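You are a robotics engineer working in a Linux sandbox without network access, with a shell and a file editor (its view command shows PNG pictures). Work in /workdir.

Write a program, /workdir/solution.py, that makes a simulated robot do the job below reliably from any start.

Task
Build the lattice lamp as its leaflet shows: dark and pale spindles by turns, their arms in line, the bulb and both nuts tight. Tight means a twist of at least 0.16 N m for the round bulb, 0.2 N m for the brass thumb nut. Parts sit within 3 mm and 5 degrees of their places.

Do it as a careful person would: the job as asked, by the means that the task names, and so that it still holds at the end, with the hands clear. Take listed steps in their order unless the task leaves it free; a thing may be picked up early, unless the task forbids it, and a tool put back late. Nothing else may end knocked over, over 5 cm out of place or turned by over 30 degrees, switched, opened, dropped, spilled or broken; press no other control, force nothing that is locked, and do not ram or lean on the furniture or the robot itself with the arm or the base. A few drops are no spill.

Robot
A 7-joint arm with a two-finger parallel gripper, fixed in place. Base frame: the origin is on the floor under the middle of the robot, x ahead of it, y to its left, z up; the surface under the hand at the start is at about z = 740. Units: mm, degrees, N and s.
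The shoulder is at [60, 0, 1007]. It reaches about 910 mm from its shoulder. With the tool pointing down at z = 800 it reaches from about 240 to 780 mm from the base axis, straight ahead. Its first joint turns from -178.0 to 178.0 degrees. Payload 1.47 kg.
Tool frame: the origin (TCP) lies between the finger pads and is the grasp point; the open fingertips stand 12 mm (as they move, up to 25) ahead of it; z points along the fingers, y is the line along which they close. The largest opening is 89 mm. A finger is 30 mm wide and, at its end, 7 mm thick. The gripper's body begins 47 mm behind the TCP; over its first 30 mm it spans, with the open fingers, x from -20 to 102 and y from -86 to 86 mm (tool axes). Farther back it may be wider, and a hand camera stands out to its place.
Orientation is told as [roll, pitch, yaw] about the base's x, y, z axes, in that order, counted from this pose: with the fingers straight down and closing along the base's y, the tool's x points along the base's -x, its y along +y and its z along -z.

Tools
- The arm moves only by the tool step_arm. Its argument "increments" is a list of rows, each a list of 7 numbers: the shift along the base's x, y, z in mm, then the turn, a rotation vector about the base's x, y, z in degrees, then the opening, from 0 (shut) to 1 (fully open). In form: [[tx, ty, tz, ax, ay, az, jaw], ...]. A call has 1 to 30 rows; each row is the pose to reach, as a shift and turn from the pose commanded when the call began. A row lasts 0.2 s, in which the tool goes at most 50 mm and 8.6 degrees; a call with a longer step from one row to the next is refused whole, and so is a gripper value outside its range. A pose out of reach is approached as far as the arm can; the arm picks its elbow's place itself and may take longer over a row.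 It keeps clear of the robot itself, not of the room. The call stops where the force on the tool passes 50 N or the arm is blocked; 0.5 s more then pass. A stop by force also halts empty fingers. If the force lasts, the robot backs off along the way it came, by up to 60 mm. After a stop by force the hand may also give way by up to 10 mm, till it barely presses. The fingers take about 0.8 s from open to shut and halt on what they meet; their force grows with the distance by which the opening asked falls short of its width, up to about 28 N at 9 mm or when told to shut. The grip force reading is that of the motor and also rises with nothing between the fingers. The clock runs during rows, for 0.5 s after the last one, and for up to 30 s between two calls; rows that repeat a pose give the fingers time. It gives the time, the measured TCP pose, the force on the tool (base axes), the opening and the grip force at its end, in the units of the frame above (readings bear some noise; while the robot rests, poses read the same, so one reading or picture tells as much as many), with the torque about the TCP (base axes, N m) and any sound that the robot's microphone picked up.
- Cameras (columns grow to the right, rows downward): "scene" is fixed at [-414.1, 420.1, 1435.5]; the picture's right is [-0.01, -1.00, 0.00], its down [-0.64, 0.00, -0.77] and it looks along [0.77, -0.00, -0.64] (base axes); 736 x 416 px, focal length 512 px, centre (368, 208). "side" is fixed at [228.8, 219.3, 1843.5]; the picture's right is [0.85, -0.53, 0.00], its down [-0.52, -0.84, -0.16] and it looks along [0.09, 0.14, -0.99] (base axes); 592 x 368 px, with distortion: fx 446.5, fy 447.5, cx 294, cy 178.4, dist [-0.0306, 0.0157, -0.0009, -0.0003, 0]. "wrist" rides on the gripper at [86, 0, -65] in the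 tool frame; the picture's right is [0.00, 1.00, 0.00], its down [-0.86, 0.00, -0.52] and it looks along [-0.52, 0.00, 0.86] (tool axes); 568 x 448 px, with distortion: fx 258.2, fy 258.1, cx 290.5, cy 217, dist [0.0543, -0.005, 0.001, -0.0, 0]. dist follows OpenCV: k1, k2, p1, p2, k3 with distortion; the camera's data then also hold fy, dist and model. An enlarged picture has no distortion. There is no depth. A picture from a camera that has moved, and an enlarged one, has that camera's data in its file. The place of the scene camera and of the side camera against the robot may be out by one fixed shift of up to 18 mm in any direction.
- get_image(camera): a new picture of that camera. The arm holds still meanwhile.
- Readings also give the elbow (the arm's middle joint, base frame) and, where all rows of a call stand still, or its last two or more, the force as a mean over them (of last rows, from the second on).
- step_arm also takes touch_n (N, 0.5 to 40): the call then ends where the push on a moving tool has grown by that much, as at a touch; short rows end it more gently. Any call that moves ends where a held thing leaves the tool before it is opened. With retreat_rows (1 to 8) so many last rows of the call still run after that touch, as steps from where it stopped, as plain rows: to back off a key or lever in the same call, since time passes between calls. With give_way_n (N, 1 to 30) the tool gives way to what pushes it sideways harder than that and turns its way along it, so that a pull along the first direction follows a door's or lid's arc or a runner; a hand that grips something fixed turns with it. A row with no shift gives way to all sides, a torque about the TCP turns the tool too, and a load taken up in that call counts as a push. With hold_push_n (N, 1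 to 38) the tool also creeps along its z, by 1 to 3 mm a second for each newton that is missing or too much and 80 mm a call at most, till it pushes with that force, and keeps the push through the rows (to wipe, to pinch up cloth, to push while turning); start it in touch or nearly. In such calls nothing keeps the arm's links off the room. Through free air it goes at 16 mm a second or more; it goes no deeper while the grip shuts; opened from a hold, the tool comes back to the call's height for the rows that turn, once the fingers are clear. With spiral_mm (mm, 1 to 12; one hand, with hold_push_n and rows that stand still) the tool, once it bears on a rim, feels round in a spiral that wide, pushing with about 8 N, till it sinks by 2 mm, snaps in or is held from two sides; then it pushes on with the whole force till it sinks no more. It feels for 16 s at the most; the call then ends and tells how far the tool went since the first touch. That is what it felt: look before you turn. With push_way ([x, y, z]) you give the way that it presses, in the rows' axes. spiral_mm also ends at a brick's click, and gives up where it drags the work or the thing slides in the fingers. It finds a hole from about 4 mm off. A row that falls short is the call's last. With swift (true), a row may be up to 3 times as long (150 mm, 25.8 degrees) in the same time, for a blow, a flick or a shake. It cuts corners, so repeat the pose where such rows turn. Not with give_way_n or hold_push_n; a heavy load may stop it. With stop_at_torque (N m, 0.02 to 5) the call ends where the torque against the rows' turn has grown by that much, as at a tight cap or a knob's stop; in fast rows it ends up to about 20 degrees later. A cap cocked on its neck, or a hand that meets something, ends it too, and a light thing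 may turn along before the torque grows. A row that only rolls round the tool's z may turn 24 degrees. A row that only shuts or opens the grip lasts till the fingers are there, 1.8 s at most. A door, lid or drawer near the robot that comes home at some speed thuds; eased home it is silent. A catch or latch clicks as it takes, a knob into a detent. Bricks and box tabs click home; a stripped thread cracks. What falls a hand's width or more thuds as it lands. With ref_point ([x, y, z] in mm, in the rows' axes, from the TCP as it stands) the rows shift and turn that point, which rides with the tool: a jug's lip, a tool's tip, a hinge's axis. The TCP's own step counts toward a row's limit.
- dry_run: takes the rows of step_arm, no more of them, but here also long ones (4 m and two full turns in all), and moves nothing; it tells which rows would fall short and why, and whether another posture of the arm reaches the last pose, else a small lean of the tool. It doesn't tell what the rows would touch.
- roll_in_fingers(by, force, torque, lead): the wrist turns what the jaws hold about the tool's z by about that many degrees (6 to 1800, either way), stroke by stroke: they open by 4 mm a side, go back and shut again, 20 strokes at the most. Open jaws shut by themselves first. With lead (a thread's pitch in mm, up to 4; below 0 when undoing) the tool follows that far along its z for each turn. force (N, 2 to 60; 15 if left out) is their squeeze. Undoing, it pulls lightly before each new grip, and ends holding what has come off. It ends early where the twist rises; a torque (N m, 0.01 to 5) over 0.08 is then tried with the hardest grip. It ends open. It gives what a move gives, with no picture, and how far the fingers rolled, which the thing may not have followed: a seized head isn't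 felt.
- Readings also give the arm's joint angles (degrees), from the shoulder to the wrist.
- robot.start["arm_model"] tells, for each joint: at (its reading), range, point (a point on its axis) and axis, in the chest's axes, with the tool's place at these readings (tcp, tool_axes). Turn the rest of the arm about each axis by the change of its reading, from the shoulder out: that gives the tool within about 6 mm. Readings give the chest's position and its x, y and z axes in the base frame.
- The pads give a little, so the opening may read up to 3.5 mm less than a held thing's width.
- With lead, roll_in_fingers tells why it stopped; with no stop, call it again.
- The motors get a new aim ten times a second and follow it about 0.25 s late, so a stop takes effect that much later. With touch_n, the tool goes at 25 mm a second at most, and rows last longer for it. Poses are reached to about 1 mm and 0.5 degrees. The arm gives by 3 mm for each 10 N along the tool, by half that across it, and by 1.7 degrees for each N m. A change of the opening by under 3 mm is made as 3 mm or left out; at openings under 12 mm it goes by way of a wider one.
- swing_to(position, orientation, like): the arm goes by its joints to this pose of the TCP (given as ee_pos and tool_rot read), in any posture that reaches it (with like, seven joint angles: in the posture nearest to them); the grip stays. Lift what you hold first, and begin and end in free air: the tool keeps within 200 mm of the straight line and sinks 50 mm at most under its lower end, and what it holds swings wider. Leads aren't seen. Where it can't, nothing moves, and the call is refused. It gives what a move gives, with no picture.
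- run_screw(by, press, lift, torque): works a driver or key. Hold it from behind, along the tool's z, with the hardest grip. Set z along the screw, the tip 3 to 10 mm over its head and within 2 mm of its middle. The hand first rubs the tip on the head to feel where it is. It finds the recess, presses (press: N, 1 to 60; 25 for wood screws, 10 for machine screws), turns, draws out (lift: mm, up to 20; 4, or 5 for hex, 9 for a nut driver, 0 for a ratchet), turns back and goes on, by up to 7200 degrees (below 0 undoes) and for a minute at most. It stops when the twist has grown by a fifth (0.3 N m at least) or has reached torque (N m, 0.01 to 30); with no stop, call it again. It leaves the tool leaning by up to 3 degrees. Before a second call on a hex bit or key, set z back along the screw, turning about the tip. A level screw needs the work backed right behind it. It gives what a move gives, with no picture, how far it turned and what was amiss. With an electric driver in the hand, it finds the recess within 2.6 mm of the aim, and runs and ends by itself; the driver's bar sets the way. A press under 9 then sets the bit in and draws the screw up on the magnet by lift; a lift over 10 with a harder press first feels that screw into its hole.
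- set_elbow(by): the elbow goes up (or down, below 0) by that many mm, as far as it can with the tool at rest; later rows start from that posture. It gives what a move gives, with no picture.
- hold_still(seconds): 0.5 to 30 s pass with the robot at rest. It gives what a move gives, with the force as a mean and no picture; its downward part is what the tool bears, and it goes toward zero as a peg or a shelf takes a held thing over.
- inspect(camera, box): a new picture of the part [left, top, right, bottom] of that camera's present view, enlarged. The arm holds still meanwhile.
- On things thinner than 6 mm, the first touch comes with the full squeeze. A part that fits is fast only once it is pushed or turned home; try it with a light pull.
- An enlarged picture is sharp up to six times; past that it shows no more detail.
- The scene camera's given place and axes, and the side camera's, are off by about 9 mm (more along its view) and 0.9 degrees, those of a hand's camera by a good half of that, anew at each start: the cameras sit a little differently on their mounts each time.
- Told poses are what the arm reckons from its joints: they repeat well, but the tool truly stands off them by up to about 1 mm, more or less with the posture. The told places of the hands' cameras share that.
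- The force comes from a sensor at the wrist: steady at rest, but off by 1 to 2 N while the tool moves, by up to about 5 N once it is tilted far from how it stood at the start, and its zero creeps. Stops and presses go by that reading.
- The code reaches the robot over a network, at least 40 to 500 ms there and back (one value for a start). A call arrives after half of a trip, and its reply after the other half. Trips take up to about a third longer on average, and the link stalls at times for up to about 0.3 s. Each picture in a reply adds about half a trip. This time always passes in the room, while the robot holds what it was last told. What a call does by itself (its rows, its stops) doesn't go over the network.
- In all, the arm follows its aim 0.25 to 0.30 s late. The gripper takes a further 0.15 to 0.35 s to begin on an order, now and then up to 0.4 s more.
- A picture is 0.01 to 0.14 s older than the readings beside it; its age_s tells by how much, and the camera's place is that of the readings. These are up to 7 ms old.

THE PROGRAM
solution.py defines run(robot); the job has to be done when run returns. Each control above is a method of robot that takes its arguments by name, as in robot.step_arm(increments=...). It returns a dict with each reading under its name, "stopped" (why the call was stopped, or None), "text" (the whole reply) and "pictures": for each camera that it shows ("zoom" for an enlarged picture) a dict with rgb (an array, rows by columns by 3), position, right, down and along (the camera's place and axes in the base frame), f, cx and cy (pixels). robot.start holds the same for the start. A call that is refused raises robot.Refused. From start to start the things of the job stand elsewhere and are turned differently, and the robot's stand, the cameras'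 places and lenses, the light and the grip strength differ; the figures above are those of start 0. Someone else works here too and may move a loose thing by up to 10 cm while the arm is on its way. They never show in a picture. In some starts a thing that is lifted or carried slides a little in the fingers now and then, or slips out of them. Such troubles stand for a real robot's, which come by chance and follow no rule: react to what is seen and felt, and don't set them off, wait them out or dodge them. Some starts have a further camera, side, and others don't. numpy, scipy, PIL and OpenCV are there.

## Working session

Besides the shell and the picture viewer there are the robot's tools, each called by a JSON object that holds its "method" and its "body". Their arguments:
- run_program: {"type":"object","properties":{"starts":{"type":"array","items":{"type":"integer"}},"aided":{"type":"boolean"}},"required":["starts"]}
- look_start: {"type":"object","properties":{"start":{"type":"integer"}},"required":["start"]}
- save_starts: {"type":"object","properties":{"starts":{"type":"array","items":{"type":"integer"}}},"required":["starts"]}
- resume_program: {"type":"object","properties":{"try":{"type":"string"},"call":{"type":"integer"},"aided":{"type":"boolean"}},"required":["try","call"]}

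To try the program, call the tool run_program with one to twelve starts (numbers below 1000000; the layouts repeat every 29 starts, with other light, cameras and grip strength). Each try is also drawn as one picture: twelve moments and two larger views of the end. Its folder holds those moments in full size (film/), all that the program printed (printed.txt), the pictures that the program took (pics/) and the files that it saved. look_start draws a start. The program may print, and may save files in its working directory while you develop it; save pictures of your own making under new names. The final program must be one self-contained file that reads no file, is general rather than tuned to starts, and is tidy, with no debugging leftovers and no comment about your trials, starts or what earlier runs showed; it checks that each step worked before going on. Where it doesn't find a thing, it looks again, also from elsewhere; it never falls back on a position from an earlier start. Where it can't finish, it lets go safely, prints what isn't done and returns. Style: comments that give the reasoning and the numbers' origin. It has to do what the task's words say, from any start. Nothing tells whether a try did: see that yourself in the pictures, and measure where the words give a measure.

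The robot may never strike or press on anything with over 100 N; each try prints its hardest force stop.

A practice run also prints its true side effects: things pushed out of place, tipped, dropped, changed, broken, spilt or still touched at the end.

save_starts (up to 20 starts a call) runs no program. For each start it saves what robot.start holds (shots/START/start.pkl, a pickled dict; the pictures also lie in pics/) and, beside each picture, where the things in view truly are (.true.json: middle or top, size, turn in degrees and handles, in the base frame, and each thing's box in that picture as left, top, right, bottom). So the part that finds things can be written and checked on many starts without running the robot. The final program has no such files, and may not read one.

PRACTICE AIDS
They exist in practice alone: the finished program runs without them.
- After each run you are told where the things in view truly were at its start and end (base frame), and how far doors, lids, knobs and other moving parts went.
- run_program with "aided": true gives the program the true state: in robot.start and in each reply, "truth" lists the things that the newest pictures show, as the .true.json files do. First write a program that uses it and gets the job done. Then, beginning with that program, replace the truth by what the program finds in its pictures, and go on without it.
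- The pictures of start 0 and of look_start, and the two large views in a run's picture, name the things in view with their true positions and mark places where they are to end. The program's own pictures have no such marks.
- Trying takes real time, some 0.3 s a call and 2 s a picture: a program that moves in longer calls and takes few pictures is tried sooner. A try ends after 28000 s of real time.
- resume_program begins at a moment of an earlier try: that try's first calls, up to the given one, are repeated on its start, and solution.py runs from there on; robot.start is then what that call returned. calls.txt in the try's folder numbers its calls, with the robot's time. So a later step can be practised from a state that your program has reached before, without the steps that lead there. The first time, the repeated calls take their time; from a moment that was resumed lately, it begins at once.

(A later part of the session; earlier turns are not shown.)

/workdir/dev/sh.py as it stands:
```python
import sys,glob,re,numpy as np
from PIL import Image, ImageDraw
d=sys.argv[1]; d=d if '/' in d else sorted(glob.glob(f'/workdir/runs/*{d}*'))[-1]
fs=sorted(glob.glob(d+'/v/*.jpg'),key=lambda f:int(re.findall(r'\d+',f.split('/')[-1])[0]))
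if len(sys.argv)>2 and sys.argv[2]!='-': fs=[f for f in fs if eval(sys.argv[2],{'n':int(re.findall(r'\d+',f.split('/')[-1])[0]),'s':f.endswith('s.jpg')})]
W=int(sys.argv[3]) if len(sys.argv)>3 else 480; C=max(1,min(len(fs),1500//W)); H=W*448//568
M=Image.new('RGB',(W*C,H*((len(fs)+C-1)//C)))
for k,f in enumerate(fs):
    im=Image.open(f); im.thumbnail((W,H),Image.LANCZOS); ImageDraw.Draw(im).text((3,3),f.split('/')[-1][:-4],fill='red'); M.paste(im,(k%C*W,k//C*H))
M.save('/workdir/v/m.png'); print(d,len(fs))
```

```bash
cd /workdir; for s in 2 6 7; do echo == $s; grep -E "^ROLL|^first|sight panel|PRINT|FAIL" runs/028_start$s/log.txt | sed -E 's/ [0-9]+ f/ f/g; s/ \(0\.[0-9]+\)//g' | cut -c1-200; done; grep -B22 "PRINT panel: an end" runs/028_start6/log.txt | cut -c1-170
```

```text
== 2
sight panel [3.6, 0.2, 4.7, -3.6, -2.9, 0.1]
first f1.2 l-1.1
ROLL 24 1.0: pushed f-0.5 l2.3 | later f0.7 l3.8 [-1.6, 0.1, 1.8, 0.1, -0.4, -0.1, -23.4]
ROLL 28 1.0: pushed f-0.8 l3.0 | later f0.4 l3.5 [-1.9, 0.2, 1.9, 0.3, -0.5, -0.3, -27.6]
ROLL 24 0.5: pushed f-0.3 l3.2 | later f0.3 l3.5 [-1.6, 0.1, 1.7, 0.0, -0.4, -0.1, -23.5]
ROLL 28 0.5: pushed f-0.5 l0.5 | later f0.6 l1.9 [-1.9, 0.0, 2.0, 0.1, -0.5, 0.0, -27.8]
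ROLL 21 1.0: pushed f-0.1 l3.3 | later f0.5 l3.6 [-1.3, 0.2, 1.5, -0.2, -0.8, 0.1, -20.4]
ROLL 26 1.0: pushed f-0.5 l3.1 | later f0.3 l3.5 [-1.6, 0.1, 1.8, 0.0, -0.6, -0.1, -25.4]
ROLL 26 2.0: pushed f-0.2 l0.1 | later f0.3 l3.5 [-1.8, 0.2, 1.8, -0.1, -0.5, 0.1, -25.5]
ROLL 26 0.5: pushed f-0.7 l3.1 | later f0.3 l3.4 [-1.8, 0.1, 1.8, 0.1, -0.5, -0.1, -25.9]
ROLL 31 1.0: pushed f0.1 l3.4 | later f0.3 l3.5 [-2.1, 0.3, 2.2, -0.1, -0.4, 0.2, -31.0]
ROLL 26 1.0: pushed f0.0 l0.9 | later f1.0 l1.5 [-1.8, 0.1, 1.9, -0.1, -0.4, 0.1, -25.7]
sight panel [-1.0, 0.0, 0.2, 1.2, -0.0, -0.1]
PRINT undone []
== 6
PRINT panel: an end of the panel is caught
sight panel [0.6, -0.9, -0.3, -3.7, 0.0, 0.2]
first f-0.6 l-3.6
ROLL 24 1.0: pushed f-0.3 l3.3 | later f0.0 l3.4 [-1.4, 0.1, 1.6, -0.2, -0.8, 0.2, -23.4]
ROLL 28 1.0: pushed f-0.5 l1.1 | later f0.1 l1.4 [-1.7, 0.3, 1.8, -0.4, -0.3, 0.6, -27.8]
ROLL 24 0.5: pushed f-0.1 l3.4 | later f0.2 l3.4 [-1.5, 0.0, 1.6, 0.0, -0.3, 0.0, -23.7]
ROLL 28 0.5: pushed f-0.2 l3.3 | later f0.2 l3.5 [-1.8, -0.1, 1.8, 0.2, -0.3, -0.1, -27.8]
ROLL 21 1.0: pushed f-0.5 l-0.2 | later f0.0 l0.2 [-1.3, 0.0, 1.5, 0.0, -0.3, 0.0, -20.8]
ROLL 26 1.0: pushed f0.2 l0.5 | later f0.2 l3.5 [-1.5, -0.1, 1.7, 0.1, -0.3, 0.0, -25.8]
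ROLL 26 2.0: pushed f0.0 l3.4 | later f0.3 l3.4 [-1.6, 0.0, 1.7, -0.1, -0.2, 0.0, -25.6]
ROLL 26 0.5: pushed f0.0 l3.4 | later f-0.2 l3.4 [-1.6, -0.1, 1.7, 0.1, -0.3, -0.1, -25.8]
ROLL 31 1.0: pushed f-0.7 l3.1 | later f0.2 l3.5 [-2.0, -0.1, 2.0, 0.1, -0.4, 0.0, -30.7]
ROLL 26 1.0: pushed f0.1 l3.4 | later f0.1 l3.4 [-1.6, 0.0, 1.7, 0.0, -0.3, 0.0, -25.9]
sight panel [1.0, 0.1, -0.0, 3.4, -0.0, 0.2]
PRINT undone []
== 7
sight panel [-0.1, -1.2, 0.2, -3.9, -0.1, 0.1]
first f-0.7 l-3.6
ROLL 24 1.0: pushed f0.5 l1.5 | later f0.3 l1.5 [-0.5, -0.1, 0.6, 0.2, -0.6, 0.0, -23.5]
ROLL 28 1.0: pushed f0.2 l3.5 | later f0.2 l3.5 [-0.7, 0.1, 0.7, -0.3, -0.2, 0.3, -27.9]
ROLL 24 0.5: pushed f0.6 l3.7 | later f0.4 l3.5 [-0.6, -0.1, 0.6, -0.1, -0.1, 0.2, -23.7]
ROLL 28 0.5: pushed f0.4 l0.7 | later f0.3 l3.5 [-0.6, -0.2, 0.7, 0.2, 0.0, -0.1, -27.7]
ROLL 21 1.0: pushed f-0.7 l-0.2 | later f0.3 l0.1 [-0.6, 0.0, 0.6, 0.0, -0.2, 0.0, -20.7]
ROLL 26 1.0: pushed f0.2 l0.4 | later f0.2 l0.1 [-0.6, 0.0, 0.6, 0.0, 0.0, 0.1, -25.7]
ROLL 26 2.0: pushed f0.3 l1.4 | later f0.1 l1.4 [-0.7, 0.3, 0.7, -0.5, -0.2, 0.6, -26.1]
ROLL 26 0.5: pushed f0.4 l3.5 | later f0.4 l3.5 [-0.7, 0.0, 0.7, 0.0, -0.3, 0.0, -25.8]
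ROLL 31 1.0: pushed f0.1 l3.5 | later f0.3 l3.5 [-0.8, -0.1, 0.8, 0.1, 0.0, 0.1, -30.9]
ROLL 26 1.0: pushed f0.4 l3.6 | later f0.4 l3.5 [-0.7, 0.0, 0.6, -0.1, -0.1, 0.1, -25.9]
sight panel [-0.5, 0.3, -0.3, 3.6, 0.0, -0.0]
PRINT undone []
  #85 1x[0,0,0,0,0,0,0.1] -> [723.9,149,1040.4] F[0.1,0.5,0.1] T[-0.09,0.01,-0.03] w9.2  
  #86 20x[-41.6,108,-49.1,-21.6,-10.9,144,0.1] -> [682,256.7,991.6] F[-0.1,0.2,0.4] T[-0.05,-0.01,0] w9.2 j[17,45,10,49,-6,85,-71] 
  #87 7x[-18.5,35.6,-17.3,-3.6,3.5,51,0.1] -> [664.3,292.3,974.5] F[0.2,-0.3,0.2] T[0.04,0.03,0] w9.2  
look 89 panel 0.63/252 [0.6, 1.0, -0.1, 0.4, -0.2, 0.6] 
plan panel cost 0.8 tilt 0 final True take [663.9, 291.6, 913.7, -177.3, -0.1, 147.6] put [380.3, 401.2, 932.1, -177.0, -0.0, 141.0] 0.0s
  #90 1x[-0.4,-0.4,-10.1,0.4,-0.2,0.6,0.1] -> [663.6,291.8,963.6] F[-0.1,0.3,0.2] T[-0.05,-0.03,0] w9.2  
  #91 10x[0,0,-50,0,0,0,0.1]{'touch_n': 6.0} -> [663.7,291.8,914.1] F[0.1,0.1,0] T[-0.02,0,0.01] w9.2 j[18,49,17,54,-14,80,-115] 
  #94 1x[0,0,0,0,0,0,0] -> [663.5,291.8,913.8] F[0.1,0,0.1] T[-0.05,0.04,-0.03] w2.7  
  #96 5x[0,0,20,0,0,0,0]{'touch_n': 12.0} -> [663.3,292,933.6] F[0.3,0,-0.6] T[0.01,0.05,-0.02] w2.7  
  #97 2x[0,0,30,0,0,0,0] -> [663.8,291.9,963.4] F[0.3,0.1,-0.5] T[-0.02,0.05,-0.01] w2.7  
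take 93 0.72/536 [-0.2, -0.3, 0.0, -0.2, 0.1, -0.2]  w 2.7
  #98 2x[-8,-3.8,38.8,0.1,0,0.3,0] -> [656.1,288.5,1003] F[0.9,0.4,0.6] T[-0.05,0.13,0.01] w2.7  
  #99 8x[-275.8,113.5,0,-0.4,0.1,-6.9,0] -> [380.7,401.5,1002.3] F[0,-0.1,-0.5] T[0.03,0.01,-0.01] w2.7  
  #100 2x[0,0,-45.7,-0,0,0,0] -> [380.8,401.4,957.4] F[-0.1,0.2,0.4] T[-0.01,-0.01,-0.01] w2.7  
along panel 102 0.86/186 change in panel axes [-0.3, -0.3, 0.1, -0.2, 0.1, -0.0]
refit plinth 0.72/657 [0.2, -0.0, -0.2, 0.0, -0.0, -0.1]
  #103 2x[-1.3,1.2,-9,-2,-2.2,0.1,0] -> [378.3,403,947.9] F[0.3,0.4,-0.2] T[-0.04,0.05,-0.01] w2.7  
  #105 9x[0.2,-0.1,-13.5,0,-0,0.1,0]{'touch_n': 4.0} -> [378.4,402.5,934.5] F[0.4,0.5,-0.3] T[-0.04,0.05,0] w2.7 j[29,14,26,106,-10,65,-82] 
  #107 2x[-2.1,1.9,-0.1,0,-0,0.1,0]{'touch_n': 4.0} -> [376.4,404.7,934.3] F[0.3,0.3,-0.9] T[-0.04,0.06,0] w2.7  
  #109 1x[-0.9,0.7,-0,-0,-0,-0.1,0]{'touch_n': 4.0} -> [375.5,404.6,934.4] F[0.5,0.3,-0.6] T[0.01,0.01,-0.01] w2.7  
  #111 7x[7.5,-5.7,-2.3,1.8,2.3,-0.3,0]{'touch_n': 4.0} -> [380,402.1,934.2] F[0.9,-0.1,1.4] T[-0.18,-0.14,-0.01] w2.7  stopped in row 7: TOUCH; the commanded pose now li
  #113 4x[3.9,-3.5,-2.2,0.9,1.1,-0.2,0]{'touch_n': 4.0} -> [381,400.7,933] F[0.7,-0.2,0.6] T[-0.16,-0.08,0.02] w2.7  stopped in row 4: TOUCH; the commanded pose now lies 
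PRINT panel: an end of the panel is caught
```

```bash
cd /workdir && for r in 028_start2 026_start2 028_start7 027_start2; do echo == $r; awk '/^along panel/{f=1} f{print} /sight panel|an end/{if(f) exit}' runs/$r/log.txt | cut -c1-150 | head -22; done; cat dev/h.py
```

```text
== 028_start2
along panel 119 0.76/194 change in panel axes [-5.2, 0.1, 2.7, 0.0, 2.1, 0.0]
refit plinth 0.73/689 [0.6, -0.4, -0.2, 0.0, -0.0, 0.0]
  #120 2x[1.6,-0.2,-8.9,-0.1,0.9,-0,0] -> [567,-59.8,947.4] F[0.6,0.3,0] T[-0.04,0.06,0.01] w2.9  
  #122 10x[0,-0.1,-13.7,-0,0.1,-0,0]{'touch_n': 4.0} -> [567.1,-59.9,934.8] F[1.5,0.2,2.5] T[-0.01,0.34,0] w2.9 j[-38,12,35,109,-11,62,1] 
  #124 3x[-0,0,12.4,-0.1,-0.3,0,0] -> [566.9,-60.1,946.7] F[0.4,0.1,-0.2] T[-0.01,0.04,0] w2.9  
  #125 1x[-0,2,-0.1,0,0,0,0] -> [566.7,-57.5,946] F[0.4,0.1,-0.3] T[-0.01,0.03,0] w2.9  
  #127 9x[0.1,-0.1,-13.2,-0,0.1,-0,0]{'touch_n': 4.0} -> [567.3,-57.9,941.4] F[0.5,0,0] T[0.01,0.05,0.01] w2.9 j[-38,12,35,109,-11,62,1] stopped in ro
  #129 6x[2.7,-0.1,-8,-0.1,0.1,-0.1,0]{'touch_n': 4.0} -> [567.5,-57.8,941.4] F[0.5,0.1,-0.1] T[0,0.06,0.01] w2.9  stopped in row 3: TOUCH; the comman
  #131 6x[3.7,-0.2,-8,-0.1,0.1,-0.1,0]{'touch_n': 4.0} -> [567.2,-58,941.4] F[0.4,0.4,0.4] T[0.02,0.06,0] w2.9  stopped in row 3: TOUCH; the commanded
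  #133 7x[5.1,-0,-8,-0.1,0.1,-0.1,0]{'touch_n': 4.0} -> [567.2,-58.3,941.4] F[0.4,0,0.3] T[-0.02,0.07,0] w2.9  stopped in row 3: TOUCH; the commanded 
  #135 7x[6.3,0.1,-8,-0.1,0.1,-0,0]{'touch_n': 4.0} -> [567.8,-58.4,940.3] F[0.6,-0.2,0] T[-0.05,0.11,0] w2.9  stopped in row 3: TOUCH; the commanded 
  #137 7x[7,0.3,-7,-0,0.1,-0,0]{'touch_n': 4.0} -> [570.8,-58.2,938.5] F[0.4,-0.1,0.5] T[-0.01,0.05,0] w2.9  stopped in row 5: TOUCH; the commanded po
  #139 5x[5.2,0.2,-5.1,0.2,-0.2,-0,0]{'touch_n': 4.0} -> [570.9,-58.1,938.5] F[0.5,-0.1,0.3] T[-0.01,0.07,0] w2.9  stopped in row 3: TOUCH; the comman
  #141 7x[-4.5,0,-7.4,0.2,-3.2,0.2,0]{'touch_n': 4.0} -> [569.8,-58.2,937.9] F[0.1,-0.1,0.5] T[-0.05,0.04,0] w2.9  stopped in row 4: TOUCH; the comman
  #143 1x[0,0,0,0,0,0,0.1] -> [570,-58.1,936.6] F[0.5,0.1,0.1] T[0,0.08,0.01] w6.7  
  #144 3x[0,0,15,0,0,0,0.1] -> [569.6,-57.9,952.5] F[0.7,0,0.2] T[0.01,0.12,0] w6.7  
  #145 3x[0,0,35,0,0,0,0.1] -> [570.1,-58,987.4] F[0.5,0.3,0.2] T[-0.03,0.08,0] w6.7  
  #146 3x[0.2,0.2,92.1,0.2,-0.5,0,0.1] -> [569.8,-57.7,1079.2] F[0.4,-0.1,0.1] T[0.02,0.07,0.01] w6.7  
  #147 1x[0,0,0,0,0,0,1] -> [570.3,-58.1,1079] F[0.6,0,0.1] T[0.01,0.1,0] w88.7  
  #148 1x[25.5,-9.8,-30.7,2.8,4.3,-0.6,1] -> [596.9,-65.7,1051.6] F[1,0.6,1.9] T[-0.06,0.11,0.01] w88.7  
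  #149 1x[0,0,0,0,0,-0,1] -> [595.7,-67.5,1048.5] F[0.7,0,0] T[0,0.1,0.01] w88.7  
  #152 15x[-125.9,94.5,0.3,-0,0.1,105,1] -> [469.3,26.6,1048.8] F[0.6,0.2,0.1] T[-0.02,0.09,0] w88.7 j[-34,-18,35,118,7,75,-108] 
== 026_start2
along panel 119 0.88/196 change in panel axes [-5.0, -0.0, 2.5, -0.0, 2.0, 0.0]
refit plinth 0.74/670 [0.5, -0.5, -0.3, 0.0, -0.0, 0.1]
  #120 2x[1.1,-0.4,-9.1,0.1,1,0.1,0] -> [567.1,-60.7,947.1] F[0.3,0.1,-0.1] T[-0.01,0.02,0.01] w2.9  
  #122 9x[0,0.2,-13.4,0,-0,-0.2,0]{'touch_n': 4.0} -> [567,-60,934.4] F[0.6,0.1,1.2] T[0.02,0.2,-0.01] w2.9 j[-38,12,35,110,-11,62,2] 
  #124 3x[0.1,-0,13.3,0,-0.1,0.1,0] -> [567.7,-59.8,947.6] F[0.3,0.2,-0.3] T[-0.02,0.02,0] w2.9  
  #125 1x[-0,2,-0.1,0,0,0,0] -> [567.6,-57.7,946.9] F[0.1,0.1,-0.2] T[-0.01,0.01,0] w2.9  
  #127 9x[-0.2,-0.1,-13.2,0,-0,0,0]{'touch_n': 4.0} -> [567.4,-57.8,941.6] F[0.4,0.1,0] T[-0.01,0.04,0] w2.9 j[-38,12,35,109,-11,62,1] stopped in row 
  #129 6x[2.7,-0.3,-7.7,0.1,-0,0,0]{'touch_n': 4.0} -> [567.8,-57.9,941.6] F[0.1,0.2,0.6] T[0.01,-0.01,0.01] w2.9  stopped in row 4: TOUCH; the comman
  #131 6x[3.5,-0.2,-7.7,0.1,-0,0,0]{'touch_n': 4.0} -> [567.9,-57.8,941.6] F[0,0.2,0.6] T[0.01,0,0] w2.9  stopped in row 3: TOUCH; the commanded pose 
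  #133 7x[4.9,-0,-7.6,0.1,-0,0,0]{'touch_n': 4.0} -> [570.9,-58.4,934.2] F[-2.3,0,1.3] T[-0.09,0.41,-0.08] w3.2  
  #135 7x[-8.2,0.1,-2.5,0,-3.4,-0,0]{'touch_n': 4.0} -> [562.8,-58.4,931.1] F[-1.8,-0.3,0.4] T[-0.09,0.45,0.02] w2.9  
  #137 1x[-1,0,0.2,-0.1,-0.1,0,0]{'touch_n': 4.0} -> [562.3,-58.1,930.9] F[-1.1,-0.1,0.2] T[-0.07,0.36,0] w3.2  
PRINT panel: an end of the panel is caught
== 028_start7
along panel 101 0.80/237 change in panel axes [0.5, 0.1, -0.2, 0.1, -0.2, -0.0]
refit plinth 0.71/683 [-0.1, 0.1, -0.1, 0.0, -0.0, 0.0]
  #102 2x[-1.4,1.2,-9.1,-2.2,-2.3,0.2,0] -> [395.8,356.2,947.5] F[0.1,0.1,-0.4] T[0,0.04,0] w2.7  
  #104 10x[-0.1,-0.1,-13.6,0,0,0,0]{'touch_n': 4.0} -> [395.1,356.5,933.5] F[0.1,0.2,-0.4] T[-0.01,0.05,0] w2.7 j[16,9,33,113,-9,63,-81] 
  #106 2x[-2.1,1.9,0.2,0,0,0,0]{'touch_n': 4.0} -> [393.3,358.3,935] F[0.1,-0.1,-0.4] T[0.01,0.06,-0.01] w2.7  
  #108 1x[-1,0.8,-0.1,0,0,0,0]{'touch_n': 4.0} -> [392.1,358.7,934.3] F[0.3,-0.4,-0.5] T[-0.02,-0.03,-0.06] w2.7  
  #110 1x[-0.8,0.9,0,0,0,-0.1,0]{'touch_n': 4.0} -> [391.7,359.7,934.5] F[0.5,-0.3,-0.1] T[-0.06,0.08,-0.07] w2.7  
  #112 1x[-1,0.9,-0.1,0,0,-0.1,0]{'touch_n': 4.0} -> [390.7,360.5,934.2] F[0.6,0.1,-0.4] T[-0.02,0.13,-0.04] w3.3  
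  #114 1x[-1.1,1,0.1,-0.1,-0.2,-0.1,0]{'touch_n': 4.0} -> [389.5,361.5,934] F[0.4,-0.2,0.1] T[0.04,0.12,-0.02] w2.7  
  #116 1x[-0.8,0.8,0.1,0.1,0,-0,0]{'touch_n': 4.0} -> [388.7,361.5,934.5] F[1.3,-0.8,-0.3] T[-0.16,-0.05,0] w2.7  
  #118 7x[6.7,-6.6,-2.3,2.1,2.2,-0.2,0]{'touch_n': 4.0} -> [395.3,355.9,931.6] F[0.8,-0.4,-0.4] T[-0.02,-0.01,-0.01] w2.7  
  #120 1x[0,0,0,0,0,0,0.1] -> [395.4,355.9,931.6] F[0.3,-0.1,-0.1] T[0.01,0.05,-0.01] w7.5  
  #121 4x[0,0,15,0,0,0,0.1] -> [395.2,356.2,947.7] F[0.4,0,0] T[0,0.07,-0.02] w7.5  
  #122 3x[0,0,35,0,0,0,0.1] -> [394.8,355.7,981.7] F[0.7,0,-0.1] T[-0.01,0.12,-0.01] w7.5  
  #123 3x[-0.7,0,98.1,-0,0.1,0.1,0.1] -> [394.5,355.6,1079.9] F[0.6,0.2,-0.3] T[-0.05,0.11,0] w7.5  
  #124 1x[0,0,0,0,0,0,1] -> [394.3,355.9,1080] F[0.3,-0.1,-0.2] T[0.02,0.05,-0.01] w88.8  
  #125 7x[45.6,41.6,-30.2,-2.7,-4.4,-45,1] -> [440.1,397.8,1050.6] F[0.3,0.5,0.1] T[-0.07,0.06,-0.01] w88.8  
  #128 13x[-97.7,-98.1,-0.1,-0,-0,90,1] -> [342.7,299.6,1049.4] F[0.4,0.4,-0.1] T[-0.07,0.08,-0.02] w88.8 j[19,-17,25,120,5,73,-138] 
  #131 20x[161.7,5.7,0.1,1.4,1.9,-149.9,1] -> [504.3,305.1,1050.7] F[0.3,0,-0.3] T[-0.01,0.06,-0.01] w88.8 j[14,15,24,85,-4,83,8] 
  #132 4x[34.1,-5.7,0.1,-1.4,1.2,-29.9,1] -> [538.1,299.5,1050.1] F[0.6,0.1,0.3] T[-0.02,0.1,0] w88.8  
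sight panel [-0.1, -1.2, 0.2, -3.9, -0.1, 0.1]
== 027_start2
along panel 104 0.79/205 change in panel axes [-0.3, -0.7, 0.1, -0.3, 0.1, 0.0]
refit plinth 0.75/672 [0.4, -0.6, -0.3, -0.0, -0.0, 0.1]
  #105 2x[1.7,-0.5,-9.1,0.2,3,-0.1,0] -> [568.2,-60.7,947.7] F[0.6,-0.1,0.3] T[0.03,0.07,0] w2.9  
  #107 9x[-0.1,0.1,-13.4,0.1,0,-0,0]{'touch_n': 4.0} -> [567.7,-60.4,933.9] F[0.5,-0.1,0.1] T[0.02,0.05,0] w2.9 j[-24,12,20,108,-8,64,-1] 
  #109 3x[3.1,0.1,-0.2,0,0,-0,0]{'touch_n': 4.0} -> [570.7,-60.1,933.9] F[0.2,0.2,0.1] T[-0.03,0,0.01] w2.9  
  #111 1x[1.4,0,-0.1,0.1,0,-0,0]{'touch_n': 4.0} -> [572.2,-60.3,933.9] F[0.2,0.1,-0.2] T[0,0.01,0.01] w2.9  
  #113 1x[1.3,0.1,-0.1,0,0,-0,0]{'touch_n': 4.0} -> [573.7,-60.6,933.5] F[0.5,-0.1,-0.2] T[-0.03,0.04,0.01] w2.9  
  #115 1x[1.1,0.1,0.1,-0.1,-0.1,-0,0]{'touch_n': 4.0} -> [574.4,-60.2,933.7] F[0.3,-0.3,-0.1] T[-0.06,0.05,0] w2.9  
  #117 1x[1.3,-0,-0.1,-0.1,-0.1,-0,0]{'touch_n': 4.0} -> [575.3,-59.7,932.9] F[-1.5,-0.1,0.3] T[-0.05,0.38,-0.01] w2.9  
  #119 7x[-9.4,-0.4,-2,-0,-3.2,0.1,0]{'touch_n': 4.0} -> [567,-60.9,931.3] F[-0.8,0.3,-0.1] T[0.03,0.22,0] w2.9  
  #121 1x[0,0,0,0,0,0,0.1] -> [566.9,-60.7,931.4] F[0.4,0.1,0.1] T[-0.01,0.07,0.01] w8.1  
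  #122 4x[0,0,15,0,0,0,0.1] -> [567.1,-60.4,946.9] F[0.6,0.1,0.2] T[0,0.08,0] w8.1  
  #123 3x[0,0,35,0,0,0,0.1] -> [566.6,-60,981.2] F[0.4,-0.1,0] T[0.02,0.05,0.01] w8.1  
  #124 3x[0.1,0.5,98.7,-0.1,-0.1,-0.1,0.1] -> [566.5,-60.5,1080] F[0.3,0.2,0.2] T[-0.03,0.05,0] w8.1  
  #125 1x[0,0,0,0,0,0,1] -> [566.4,-60.2,1080.2] F[0.4,0.2,0.3] T[-0.03,0.07,0] w88.7  
  #126 2x[29,-8.1,-30.9,2.8,4,-0.4,1] -> [595.8,-67.6,1050.1] F[0.5,0.2,0.3] T[-0.02,0.08,0.02] w88.7  
  #127 1x[0,0,0,0,0,-0,1] -> [595.8,-67.6,1050] F[0.6,0.1,0.2] T[-0.01,0.1,0.01] w88.7  
  #130 15x[-126,94.4,-0.3,-0.1,0,105,1] -> [469,26.7,1049.2] F[0.4,-0.1,0.2] T[0.01,0.07,0.01] w88.7 j[-21,-16,24,118,3,75,-104] 
  #131 set_elbow{'by': 200} -> [469.4,26.7,1049.4] F[0.5,0.1,0.1] T[-0.01,0.08,0] w88.7  
  #134 20x[-26.7,-88.4,-0.1,4.9,-4.9,-145.7,1] -> [442.9,-61.7,1049.7] F[0.4,0.1,0.2] T[-0.01,0.06,0.01] w88.7 j[-46,-23,31,123,12,76,21] 
  #135 15x[-31.8,-57.9,-0.1,6.3,0.6,-109.2,1] -> [410.8,-120,1048.5] F[0.5,0.4,0.2] T[-0.05,0.08,0.01] w88.7 j[-70,-32,39,126,23,79,110] 
  #136 set_elbow{'by': 200} -> [411.1,-119.6,1048.5] F[0.5,0.2,0.2] T[-0.01,0.09,0] w88.7  


# ---- development harness ----
import pickle, time, builtins, os, traceback
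from PIL import Image
np.set_printoptions(suppress=True,precision=2,linewidth=170)
_log=open('log.txt','w')
def log(*a): builtins.print(*a,file=_log,flush=True)
def print(*a): log('PRINT',*a); builtins.print(*a)
def show(T): return np.r_[T[:3,3].round(1), Rotation.from_matrix(T[:3,:3]).as_euler('xyz',degrees=True).round(1)].tolist()
def diff(A,B):
    "B against A: shift of the origin and turn, base axes"
    return np.r_[(B[:3,3]-A[:3,3]).round(1),np.degrees(untwist(B@inverse(A))[3:]).round(1)].tolist()
class Proxy:
    def __init__(s,robot,n=0): s.r=robot; s.n=n; s.start=robot.start; s.Refused=robot.Refused; s.truth=None
    def __getattr__(s,name):
        def call(**k):
            r=getattr(s.r,name)(**k); s.n+=1
            if r.get('truth'): s.truth=r['truth']
            if name not in ('get_image','inspect','hold_still'):
                o={a:b for a,b in k.items() if a!='increments'}
                inc=k.get('increments'); d=f"{len(inc)}x{np.round(inc[-1],1).tolist()}" if inc else ''
                if name=='dry_run': log(f'  #{s.n} dry',r['text'][:200]); return r
                st=(r['stopped'] or '').replace('the force on the tool changed by as much as was asked','TOUCH')
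                log(f"  #{s.n} {name if name!='step_arm' else ''}{d}{o or ''} -> {r['ee_pos']} F{r['wrist_force']} T{r['ft_torque']} w{r['gripper_width']} {'j'+str(np.round(r['joint angles']).astype(int).tolist()) if len(k.get('increments',()))>8 else ''} {st[:170]}".replace(', ',',').replace('.0,',',').replace('.0]',']'))
                t=r['text']
                if name in('roll_in_fingers',) or 'sound' in t or 'spiral_mm' in k: log('    TEXT',' | '.join(l for l in t.split('\n') if not l.startswith(('ee_pos','tool_rot','wrist_f','ft_t','gripper_w','grip_f','joint a','elbow','chest','time','joints allow','mean f'))))
            return r
        return call
def overlay(view,things,others=()):
    im=(255*(view.rgb/255.)**.7).astype('uint8')
    for t in things:
        X,n=view.outline(t.shape,t.pose,[o for o in others if o is not t])
        for u in view.project(X)[0]: cv2.circle(im,(int(round(u[0])),int(round(u[1]))),0,(0,255,255),-1)
    return im
def state(w):
    return dict(n=w.robot.n,things=[(t.kind,t.pose.copy(),t.place) for t in w.table.things],outline=w.table.outline,error=w.arm.camera.error,mount=w.arm.camera.mount,tone=w.arm.camera.table_tone,jaw=w.arm.jaw,aim=w.arm.aim,
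        held=w.table.things.index(w.held) if w.held else None,in_hand=w.in_hand,grip=grips(w.held.kind).index(w.grip) if w.held else None,extra={k:v for k,v in vars(w).items() if isinstance(v,(int,float,str,np.ndarray,set))})
def checkpoint(w,name=''):
    os.makedirs('ck',exist_ok=True); d=state(w); d['start']=w.start0; pickle.dump(d,open(f'ck/{w.robot.n}.pkl','wb')); log('CHECKPOINT',w.robot.n,name,'t',w.arm.reply['time'])
_W=[]
def _view(s,picture,_old=Arm.view):
    v=_old(s,picture)
    if _W:
        w=_W[0]; w.track(); os.makedirs('v',exist_ok=True); v.n=w.robot.n
        pic=dict(picture); pic['rgb']=cv2.imencode('.png',np.ascontiguousarray(picture['rgb'][...,:3]))[1]
        pickle.dump(dict(state(w),pic=pic,tool=s.pose,opening=s.opening,truth=w.robot.truth),open(f'v/{v.n}.pkl','wb'))
    return v
Arm.view=_view
_M=[]
def _match(thing,views,others,_old=match):
    r=_old(thing,views,others)
    if _W and views and hasattr(views[-1],'n') and not _W[0].__dict__.get('quiet'):
        v=views[-1]; v.drawn=getattr(v,'drawn',{}); v.drawn[thing.kind,tuple((thing.centre/30).round())]=Thing(thing.kind,thing.pose.copy(),thing.shape); _M.append((v,thing.kind,r,thing.pose.copy()))
    return r
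match=_match
def flush():
    for v in {id(m[0]):m[0] for m in _M}.values(): Image.fromarray(overlay(v,v.drawn.values())).save(f'v/{v.n}.jpg',quality=92)
    out=list(_M); _M.clear(); return out
def true_error(w,kind,pose):
    c=apply(pose,SHAPES[kind].centre); T=[q for q in (w.robot.truth or []) if q.get('name','').replace('bored ','')==kind and 'centre' in q]
    if not T: return ''
    q=min(T,key=lambda q:np.linalg.norm(q['centre']-c)); lean=angle_between(pose[:3,2],UP)
    return f"TRUE {(q['centre']-c).round(1).tolist()} tilt {min(q.get('tilt',0),180-q.get('tilt',0))} vs {min(lean,180-lean):.1f}"+(f" yaw {(q['yaw']-bearing(pose[:3,0])+90)%180-90:.1f}" if kind!='post' else '')
def sc(m): return f'{m[2][0]:.2f}/{m[2][1]}'
def wrapm(cls,name,after,before=None):
    if not hasattr(cls,name): return
    old=getattr(cls,name)
    def new(s,*a,**k):
        b=before(s,*a,**k) if before else None; r=None
        try: r=old(s,*a,**k); return r
        finally:
            try: after(s,r,b,*a,**k)
            except Exception: log(traceback.format_exc()[-300:])
    setattr(cls,name,new)
def _look(w,r,b,t,*a):
    m=flush(); log('look',m[-1][0].n,t.kind,sc(m[-1]),diff(b,t.pose),true_error(w,t.kind,t.pose))
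wrapm(Worker,'look',_look,lambda w,t,*a:t.pose.copy())
def _take(w,r,b,p,*a):
    m=flush(); log('take',m and m[-1][0].n,m and sc(m[-1]),m and diff(b,m[-1][3]),m and true_error(w,p.thing.kind,m[-1][3]),'w',w.arm.opening)
wrapm(Worker,'take',_take,lambda w,p,*a:p.thing.pose.copy())
def _lih(w,r,b,v,*a):
    m=flush(); t=w.held; log('in hand',v.n,' '.join(sc(x) for x in m),diff(m[0][3],m[-1][3]),'ACCEPTED' if np.abs(b-w.in_hand).max()>1e-6 else '',true_error(w,t.kind,m[0][3]))
wrapm(Worker,'look_in_hand',_lih,lambda w,*a:w.in_hand.copy())
def _lap(w,r,b,v):
    t=w.held; match(t,[v],w.table.others(t)); m=flush(); log('along panel',v.n,sc(m[-1]),'change in panel axes',show(inverse(b)@w.in_hand))
wrapm(Worker,'look_along_panel',_lap,lambda w,*a:w.in_hand.copy())
def _refit(tb,r,b,base,*a):
    flush(); log('refit',base.kind,f'{r[0]:.2f}/{r[1]}',diff(b,base.pose))
wrapm(Table,'refit',_refit,lambda tb,base,*a:base.pose.copy())
wrapm(Worker,'lower',lambda w,r,b,goal,*a:log('lowered',((w.arm.pose@w.in_hand)[:3,3]-goal[:3,3]).round(1).tolist(),'calls',w.robot.n-b),lambda w,*a:w.robot.n)
def _verify(w,r,b,t,*a):
    m=flush(); T=twin(t.kind,m[-1][3],b); log('judge',m[-1][0].n,t.name,r,sc(m[-1]),diff(b@shift(*SHAPES[t.kind].centre),T@shift(*SHAPES[t.kind].centre)),true_error(w,t.kind,m[-1][3]))
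wrapm(Builder,'sight',lambda w,r,b,p,v:p.kind=='panel' and log('sight panel',r and show(inverse(w.goal(p)[1])@r.pose)))
def _fit(thing,views,others,st,slacks=(3., 2., 1.2, .7, .4, .3),_old=fit):
    _old(thing,views,others,st,slacks)
    if _W and getattr(_W[0],'lining',None) is not None and 'spindle' in thing.kind: _W[0].lining.append(thing); match(thing,views,others)
fit=_fit
def _lined(w,r,b):
    flush(); P=w.table.plinth.pose
    for k in range(0,len(w.lining),10): log('arms',' '.join(f"{wrap(2*(bearing(t.pose[:3,0])-bearing(P[:3,0])))/2:.1f}({true_error(w,t.kind,t.pose).split(' ')[-1]})" for t in w.lining[k:k+10]))
    w.lining=None
wrapm(Builder,'line_up_arms',_lined,lambda w:setattr(w,'lining',[]))
wrapm(Builder,'push_flat',lambda w,r,b,t:log('PUSHED FLAT',t.place))
wrapm(Builder,'start_thread',lambda w,r,b:log('STARTED THREAD'))
wrapm(Builder,'walk_upright',lambda w,r,b,t:log('walked upright'))
wrapm(Builder,'judge',_verify,lambda w,t,*a:w.goal(t)[1].copy())
def _confirm(w,r,b,t,V):
    if len(V)>2: m=flush(); log('confirm',t.kind,sc(m[-1]),show(t.pose))
wrapm(Worker,'confirm',_confirm)
def _plan(w,p,b,place,things):
    if p: log(f'plan {place.name} cost {p.cost:.1f} tilt {p.grip.tilt} final {p.final} take',show(p.source@p.grip.tool),'put',show(p.goal@p.grip.tool),f'{time.process_time()-b:.1f}s')
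wrapm(Builder,'plan',_plan,lambda *a:time.process_time())
def _quiet(tb,*a):
    _W[0].quiet=True; return list(tb.things),time.process_time()
def _rec(tb,r,b,*a):
    w=_W[0]; w.quiet=False; log(f'recognise {time.process_time()-b[1]:.0f}s missing',{k:tb.missing(k) for k in KIT if tb.missing(k)},'gone',[t.kind for t in b[0] if t not in tb.things])
    for t in tb.things:
        if t not in b[0]: log('  +' if len(b[0])<3 else '+',t.kind,f'{getattr(t,"sc",0):.2f}/{getattr(t,"ed",0):.2f}',show(t.pose),true_error(w,t.kind,t.pose))
    log('  rejected',[(t.kind,round(float(t.sc),2),t.centre.round().tolist()) for t in sorted((t for t in tb.rejected if not any(overlap(t,o) for o in tb.things)),key=lambda t:-t.sc)[:3]])
wrapm(Table,'recognise',_rec,_quiet)
def _trials(s,*a,_old=Table.trials):
    for q,e,t in _old(s,*a): t.sc=q; t.ed=e; yield q,e,t
Table.trials=_trials
wrapm(Builder,'install',lambda w,r,b,p:None,lambda w,p:checkpoint(w,'BUILD '+p.name))
wrapm(Builder,'recover',lambda w,r,b,*a:None,lambda w,p,*a:(checkpoint(w,'RECOVER '+p.name),side(w,w.arm.pose[:3,3]-[0,0,40],110),log('TRUTH',[(q['name'][-7:],q['centre'],q['tilt']) for q in w.robot.truth or [] if np.linalg.norm(np.array(q['centre'])-w.arm.pose[:3,3])<250])))
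def begin(robot,ck=None):
    if ck is None:
        w=Builder(Proxy(robot)); w.start0={k:v for k,v in robot.start.items()}
    else:
        d=pickle.load(open(f'/workdir/runs/{ck[0]}/ck/{ck[1]}.pkl','rb')); p=Proxy(robot,d['n']); p.start=d['start']; w=Builder(p); w.start0=d['start']
        vars(w).update(d['extra']); w.arm.note(robot.start); w.arm.jaw=d['jaw']; w.arm.aim=d.get('aim',w.arm.pose); w.arm.camera.error=d['error']; w.arm.camera.table_tone=d['tone']; w.table.outline=d['outline']
        for k,T,b in d['things']: t=Thing(k,T); t.place=b; w.table.things.append(t)
        w.table.plinth=w.table.things[0]; w.held=None if d['held'] is None else w.table.things[d['held']]; w.in_hand=d['in_hand']
        if w.held: w.grip=grips(w.held.kind)[d['grip']]
    _W.append(w); return w
def side(w,p,h=70,cam='scene',name=None):
    sc=w.start0['pictures'][cam]; c=np.array(p)-sc['position']; d=c@sc['along']; u=sc['cx']+sc['f']*(c@sc['right'])/d; v=sc['cy']+sc['f']*(c@sc['down'])/d; r=sc['f']*h/d; H,W=sc['rgb'].shape[:2]
    pic=w.robot.inspect(camera=cam,box=[max(0,u-r*1.3),max(0,v-r),min(W,u+r*1.3),min(H,v+r)])['pictures']['zoom']
    os.makedirs('v',exist_ok=True); Image.fromarray((255*(pic['rgb'][...,:3]/255.)**.7).astype('uint8')).save(f'v/{w.robot.n}s.jpg',quality=92)
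```

```bash
cd /workdir && for f in runs/02[1-8]_*/log.txt; do echo "$f: $(grep -E '^plan panel' $f | tail -1 | cut -c12-45) $(grep -E '^along panel|an end|not go in' $f | sed 's/change in panel axes//; s/along panel//' | tr '\n' ' ')"; done; awk '/^take/{f=1} f{print} /^along panel/{if(f) exit}' runs/026_start2/log.txt | cut -c1-170; grep -E "^look|^confirm|^plan" runs/026_start2/log.txt | cut -c1-200
```

```text
runs/021_start0/log.txt: cost 2.9 tilt 0 final True take [6  102 0.85/184  [-0.3, -0.0, 0.1, -0.0, 0.1, 0.0] 
runs/021_start10/log.txt:  
runs/021_start13/log.txt: cost 8.1 tilt -30 final False take  112 0.83/184  [0.8, 0.1, -0.4, 0.0, -0.3, 0.0] 
runs/021_start4/log.txt: cost 5.0 tilt 30 final False take   115 0.89/225  [-0.8, -0.1, 0.4, -0.0, 0.3, 0.0] 
runs/022_start1/log.txt: cost 0.7 tilt 0 final True take [6  730 0.78/250  [0.0, 0.1, -0.0, 0.1, 0.0, -0.0] 
runs/022_start10/log.txt: cost 10.1 tilt 60 final False take  779 0.83/234  [-3.0, 0.3, 1.5, 0.2, 1.2, -0.0] 
runs/022_start14/log.txt: cost 6.5 tilt 30 final False take   840 0.85/181  [0.5, -0.3, -0.2, -0.1, -0.2, -0.0] 
runs/022_start19/log.txt:  PRINT bulb: the part does not go in PRINT setting the bulb aside: the part does not go in 
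runs/022_start2/log.txt: cost 0.7 tilt 0 final True take [5  773 0.88/199  [-2.5, 0.2, 1.2, 0.1, 1.0, 0.0] 
runs/022_start4/log.txt:  
runs/024_start2/log.txt: cost 0.7 tilt 0 final True take [5  810 0.87/208  [0.3, -0.1, -0.1, -0.1, -0.1, 0.0] 
runs/025_start10/log.txt: cost 9.7 tilt 60 final False take   120 0.68/242  [-1.0, 0.1, 0.5, 0.1, 0.4, -0.0] 
runs/025_start2/log.txt: cost 0.1 tilt 0 final True take [5  119 0.86/206  [-0.2, -0.6, 0.1, -0.3, 0.1, 0.0] 
runs/026_start10/log.txt: cost 9.7 tilt 60 final False take   119 0.71/240  [-1.0, -0.6, 0.5, -0.2, 0.4, -0.0] 
runs/026_start2/log.txt: cost 0.1 tilt 0 final True take [5  119 0.88/196  [-5.0, -0.0, 2.5, -0.0, 2.0, 0.0] PRINT panel: an end of the panel is caught  156 0.82/205  [1.3, 0.1, -0.6, -0.0, -0.5, -0.0] 
runs/027_start2/log.txt: cost 0.1 tilt 0 final True take [5  104 0.79/205  [-0.3, -0.7, 0.1, -0.3, 0.1, 0.0] 
runs/027_start3/log.txt: cost 0.9 tilt 0 final True take [5  104 0.76/238  [0.5, 0.0, -0.2, -0.0, -0.2, 0.0] 
runs/027_start5/log.txt: cost 5.4 tilt 30 final False take   117 0.83/179  [0.5, -0.0, -0.2, 0.0, -0.2, -0.0] 
runs/028_start2/log.txt: cost 0.1 tilt 0 final True take [5  119 0.76/194  [-5.2, 0.1, 2.7, 0.0, 2.1, 0.0] 
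runs/028_start6/log.txt: cost 0.8 tilt 0 final True take [6  102 0.86/186  [-0.3, -0.3, 0.1, -0.2, 0.1, -0.0] PRINT panel: an end of the panel is caught  132 0.86/179  [-2.7, -0.3, 1.4, -0.2, 1.1, -0.0] 
runs/028_start7/log.txt: cost 3.0 tilt 0 final True take [6  101 0.80/237  [0.5, 0.1, -0.2, 0.1, -0.2, -0.0] 
take 110 0.82/544 [0.2, 0.0, -0.0, 0.0, -0.0, -0.0]  w 2.9
  #115 5x[-25.3,16.8,158.4,-0,-0.1,-0.1,0] -> [561.2,-323,1122.1] F[0.4,-0.1,0.4] T[-0.01,0.06,0.01] w2.9  
  #116 12x[4.7,263.7,0,0.2,-0.2,86.4,0] -> [566.1,-59.8,1121.4] F[0.8,0.1,-0.3] T[-0.02,0.09,0] w2.9 j[-36,9,34,83,-8,90,-2] 
  #117 5x[0,-0,-165.2,0,0,0,0] -> [566.7,-59.8,956.6] F[0.6,-0.1,-0.2] T[0.03,0.06,0.01] w2.9  
along panel 119 0.88/196 change in panel axes [-5.0, -0.0, 2.5, -0.0, 2.0, 0.0]
confirm panel 0.77/903 [572.6, -270.9, 751.6, 3.1, -0.1, 94.1]
plan panel cost 0.2 tilt 0 final True take [586.5, -340.3, 913.3, 176.9, 0.1, -85.9] put [565.8, -59.8, 931.9, 177.0, 0.1, 0.4] 0.1s
look 106 panel 0.83/301 [-0.8, -0.1, 0.0, -0.0, 0.2, 0.0] 
plan panel cost 0.1 tilt 0 final True take [586.4, -340.3, 913.3, 176.6, 0.1, -85.8] put [565.8, -59.8, 931.9, 177.0, 0.1, 0.4] 0.0s
```

```bash
cd /workdir && awk '/^look 106/{f=1} f{print} /^along panel/{if(f) exit}' runs/026_start2/log.txt | cut -c1-170;  awk '/^look /{f=1} f{print} /^along panel/{if(f) exit}' runs/027_start2/log.txt | cut -c1-170; python3 dev/sh.py runs/026_start2 "n in (106,110,119,156)" 700
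```

```text
look 106 panel 0.83/301 [-0.8, -0.1, 0.0, -0.0, 0.2, 0.0] 
plan panel cost 0.1 tilt 0 final True take [586.4, -340.3, 913.3, 176.6, 0.1, -85.8] put [565.8, -59.8, 931.9, 177.0, 0.1, 0.4] 0.0s
  #107 1x[0.1,-0.1,-10,0,0.2,0.1,0.1] -> [586.5,-339.7,962.8] F[0.4,0,0.1] T[0.01,0.06,0.01] w9.9  
  #108 10x[0,0,-50,0,0,0,0.1]{'touch_n': 6.0} -> [586.2,-340.4,912.9] F[0.4,0,0.2] T[0.01,0.06,0.01] w9.9 j[-44,37,17,75,-12,72,60] 
  #111 1x[0,0,0,0,0,0,0] -> [586.3,-340.3,913.3] F[0.4,-0.1,0.2] T[0.02,0.07,0.02] w2.9  
  #113 5x[0,0,20,0,0,0,0]{'touch_n': 12.0} -> [586.8,-340.1,933.2] F[0.4,0,-0.4] T[-0.02,0.06,0.01] w2.9  
  #114 2x[0,0,30,0,0,0,0] -> [586.3,-339.8,963.3] F[0.5,0,-0.3] T[-0.03,0.07,0.02] w2.9  
take 110 0.82/544 [0.2, 0.0, -0.0, 0.0, -0.0, -0.0]  w 2.9
  #115 5x[-25.3,16.8,158.4,-0,-0.1,-0.1,0] -> [561.2,-323,1122.1] F[0.4,-0.1,0.4] T[-0.01,0.06,0.01] w2.9  
  #116 12x[4.7,263.7,0,0.2,-0.2,86.4,0] -> [566.1,-59.8,1121.4] F[0.8,0.1,-0.3] T[-0.02,0.09,0] w2.9 j[-36,9,34,83,-8,90,-2] 
  #117 5x[0,-0,-165.2,0,0,0,0] -> [566.7,-59.8,956.6] F[0.6,-0.1,-0.2] T[0.03,0.06,0.01] w2.9  
along panel 119 0.88/196 change in panel axes [-5.0, -0.0, 2.5, -0.0, 2.0, 0.0]
look 91 panel 0.80/293 [-0.8, -0.1, 0.0, -0.0, 0.2, 0.1] 
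plan panel cost 0.1 tilt 0 final True take [586.4, -340.0, 913.6, 176.6, 0.1, -85.8] put [565.9, -59.7, 931.8, 177.0, 0.0, 0.4] 0.0s
  #92 1x[0,-0,-10,-0,0.2,0.1,0.1] -> [586,-340.8,963.7] F[0.4,0,0.4] T[0,0.07,0.01] w9.9  
  #93 11x[0,0,-50,0,0,0,0.1]{'touch_n': 6.0} -> [586.6,-340.4,913.4] F[0.3,0,0.6] T[0,0.04,0.01] w9.9 j[-34,36,3,75,-4,72,56] 
  #96 1x[0,0,0,0,0,0,0] -> [586.5,-340.3,913.4] F[0.4,0,0.3] T[-0.01,0.08,0.02] w2.9  
  #98 5x[0,0,20,0,0,0,0]{'touch_n': 12.0} -> [586.3,-340,933.8] F[0.1,0.1,-0.3] T[-0.03,0.02,0.01] w2.9  
  #99 2x[0,0,30,0,0,0,0] -> [586,-339.8,963.6] F[0.3,0.3,-0.3] T[-0.06,0.04,0.01] w2.9  
take 95 0.81/528 [0.2, 0.0, -0.0, 0.0, -0.0, 0.0]  w 2.9
  #100 5x[-25.7,16.7,158,-0.1,-0,-0.1,0] -> [561.3,-323.9,1119.8] F[0.3,0.1,-0.2] T[-0.03,0.03,0.01] w2.9  
  #101 12x[5.4,263.8,0,0.3,-0.2,86.4,0] -> [566.7,-60,1121.1] F[0.5,0.1,-0.3] T[-0.01,0.05,0] w2.9 j[-21,8,17,83,-5,89,-4] 
  #102 5x[0,0,-165.3,-0,0,0,0] -> [566.7,-59.6,955.9] F[0.2,0.4,-0.1] T[-0.05,0.01,0] w2.9  
along panel 104 0.79/205 change in panel axes [-0.3, -0.7, 0.1, -0.3, 0.1, 0.0]
runs/026_start2 4
```

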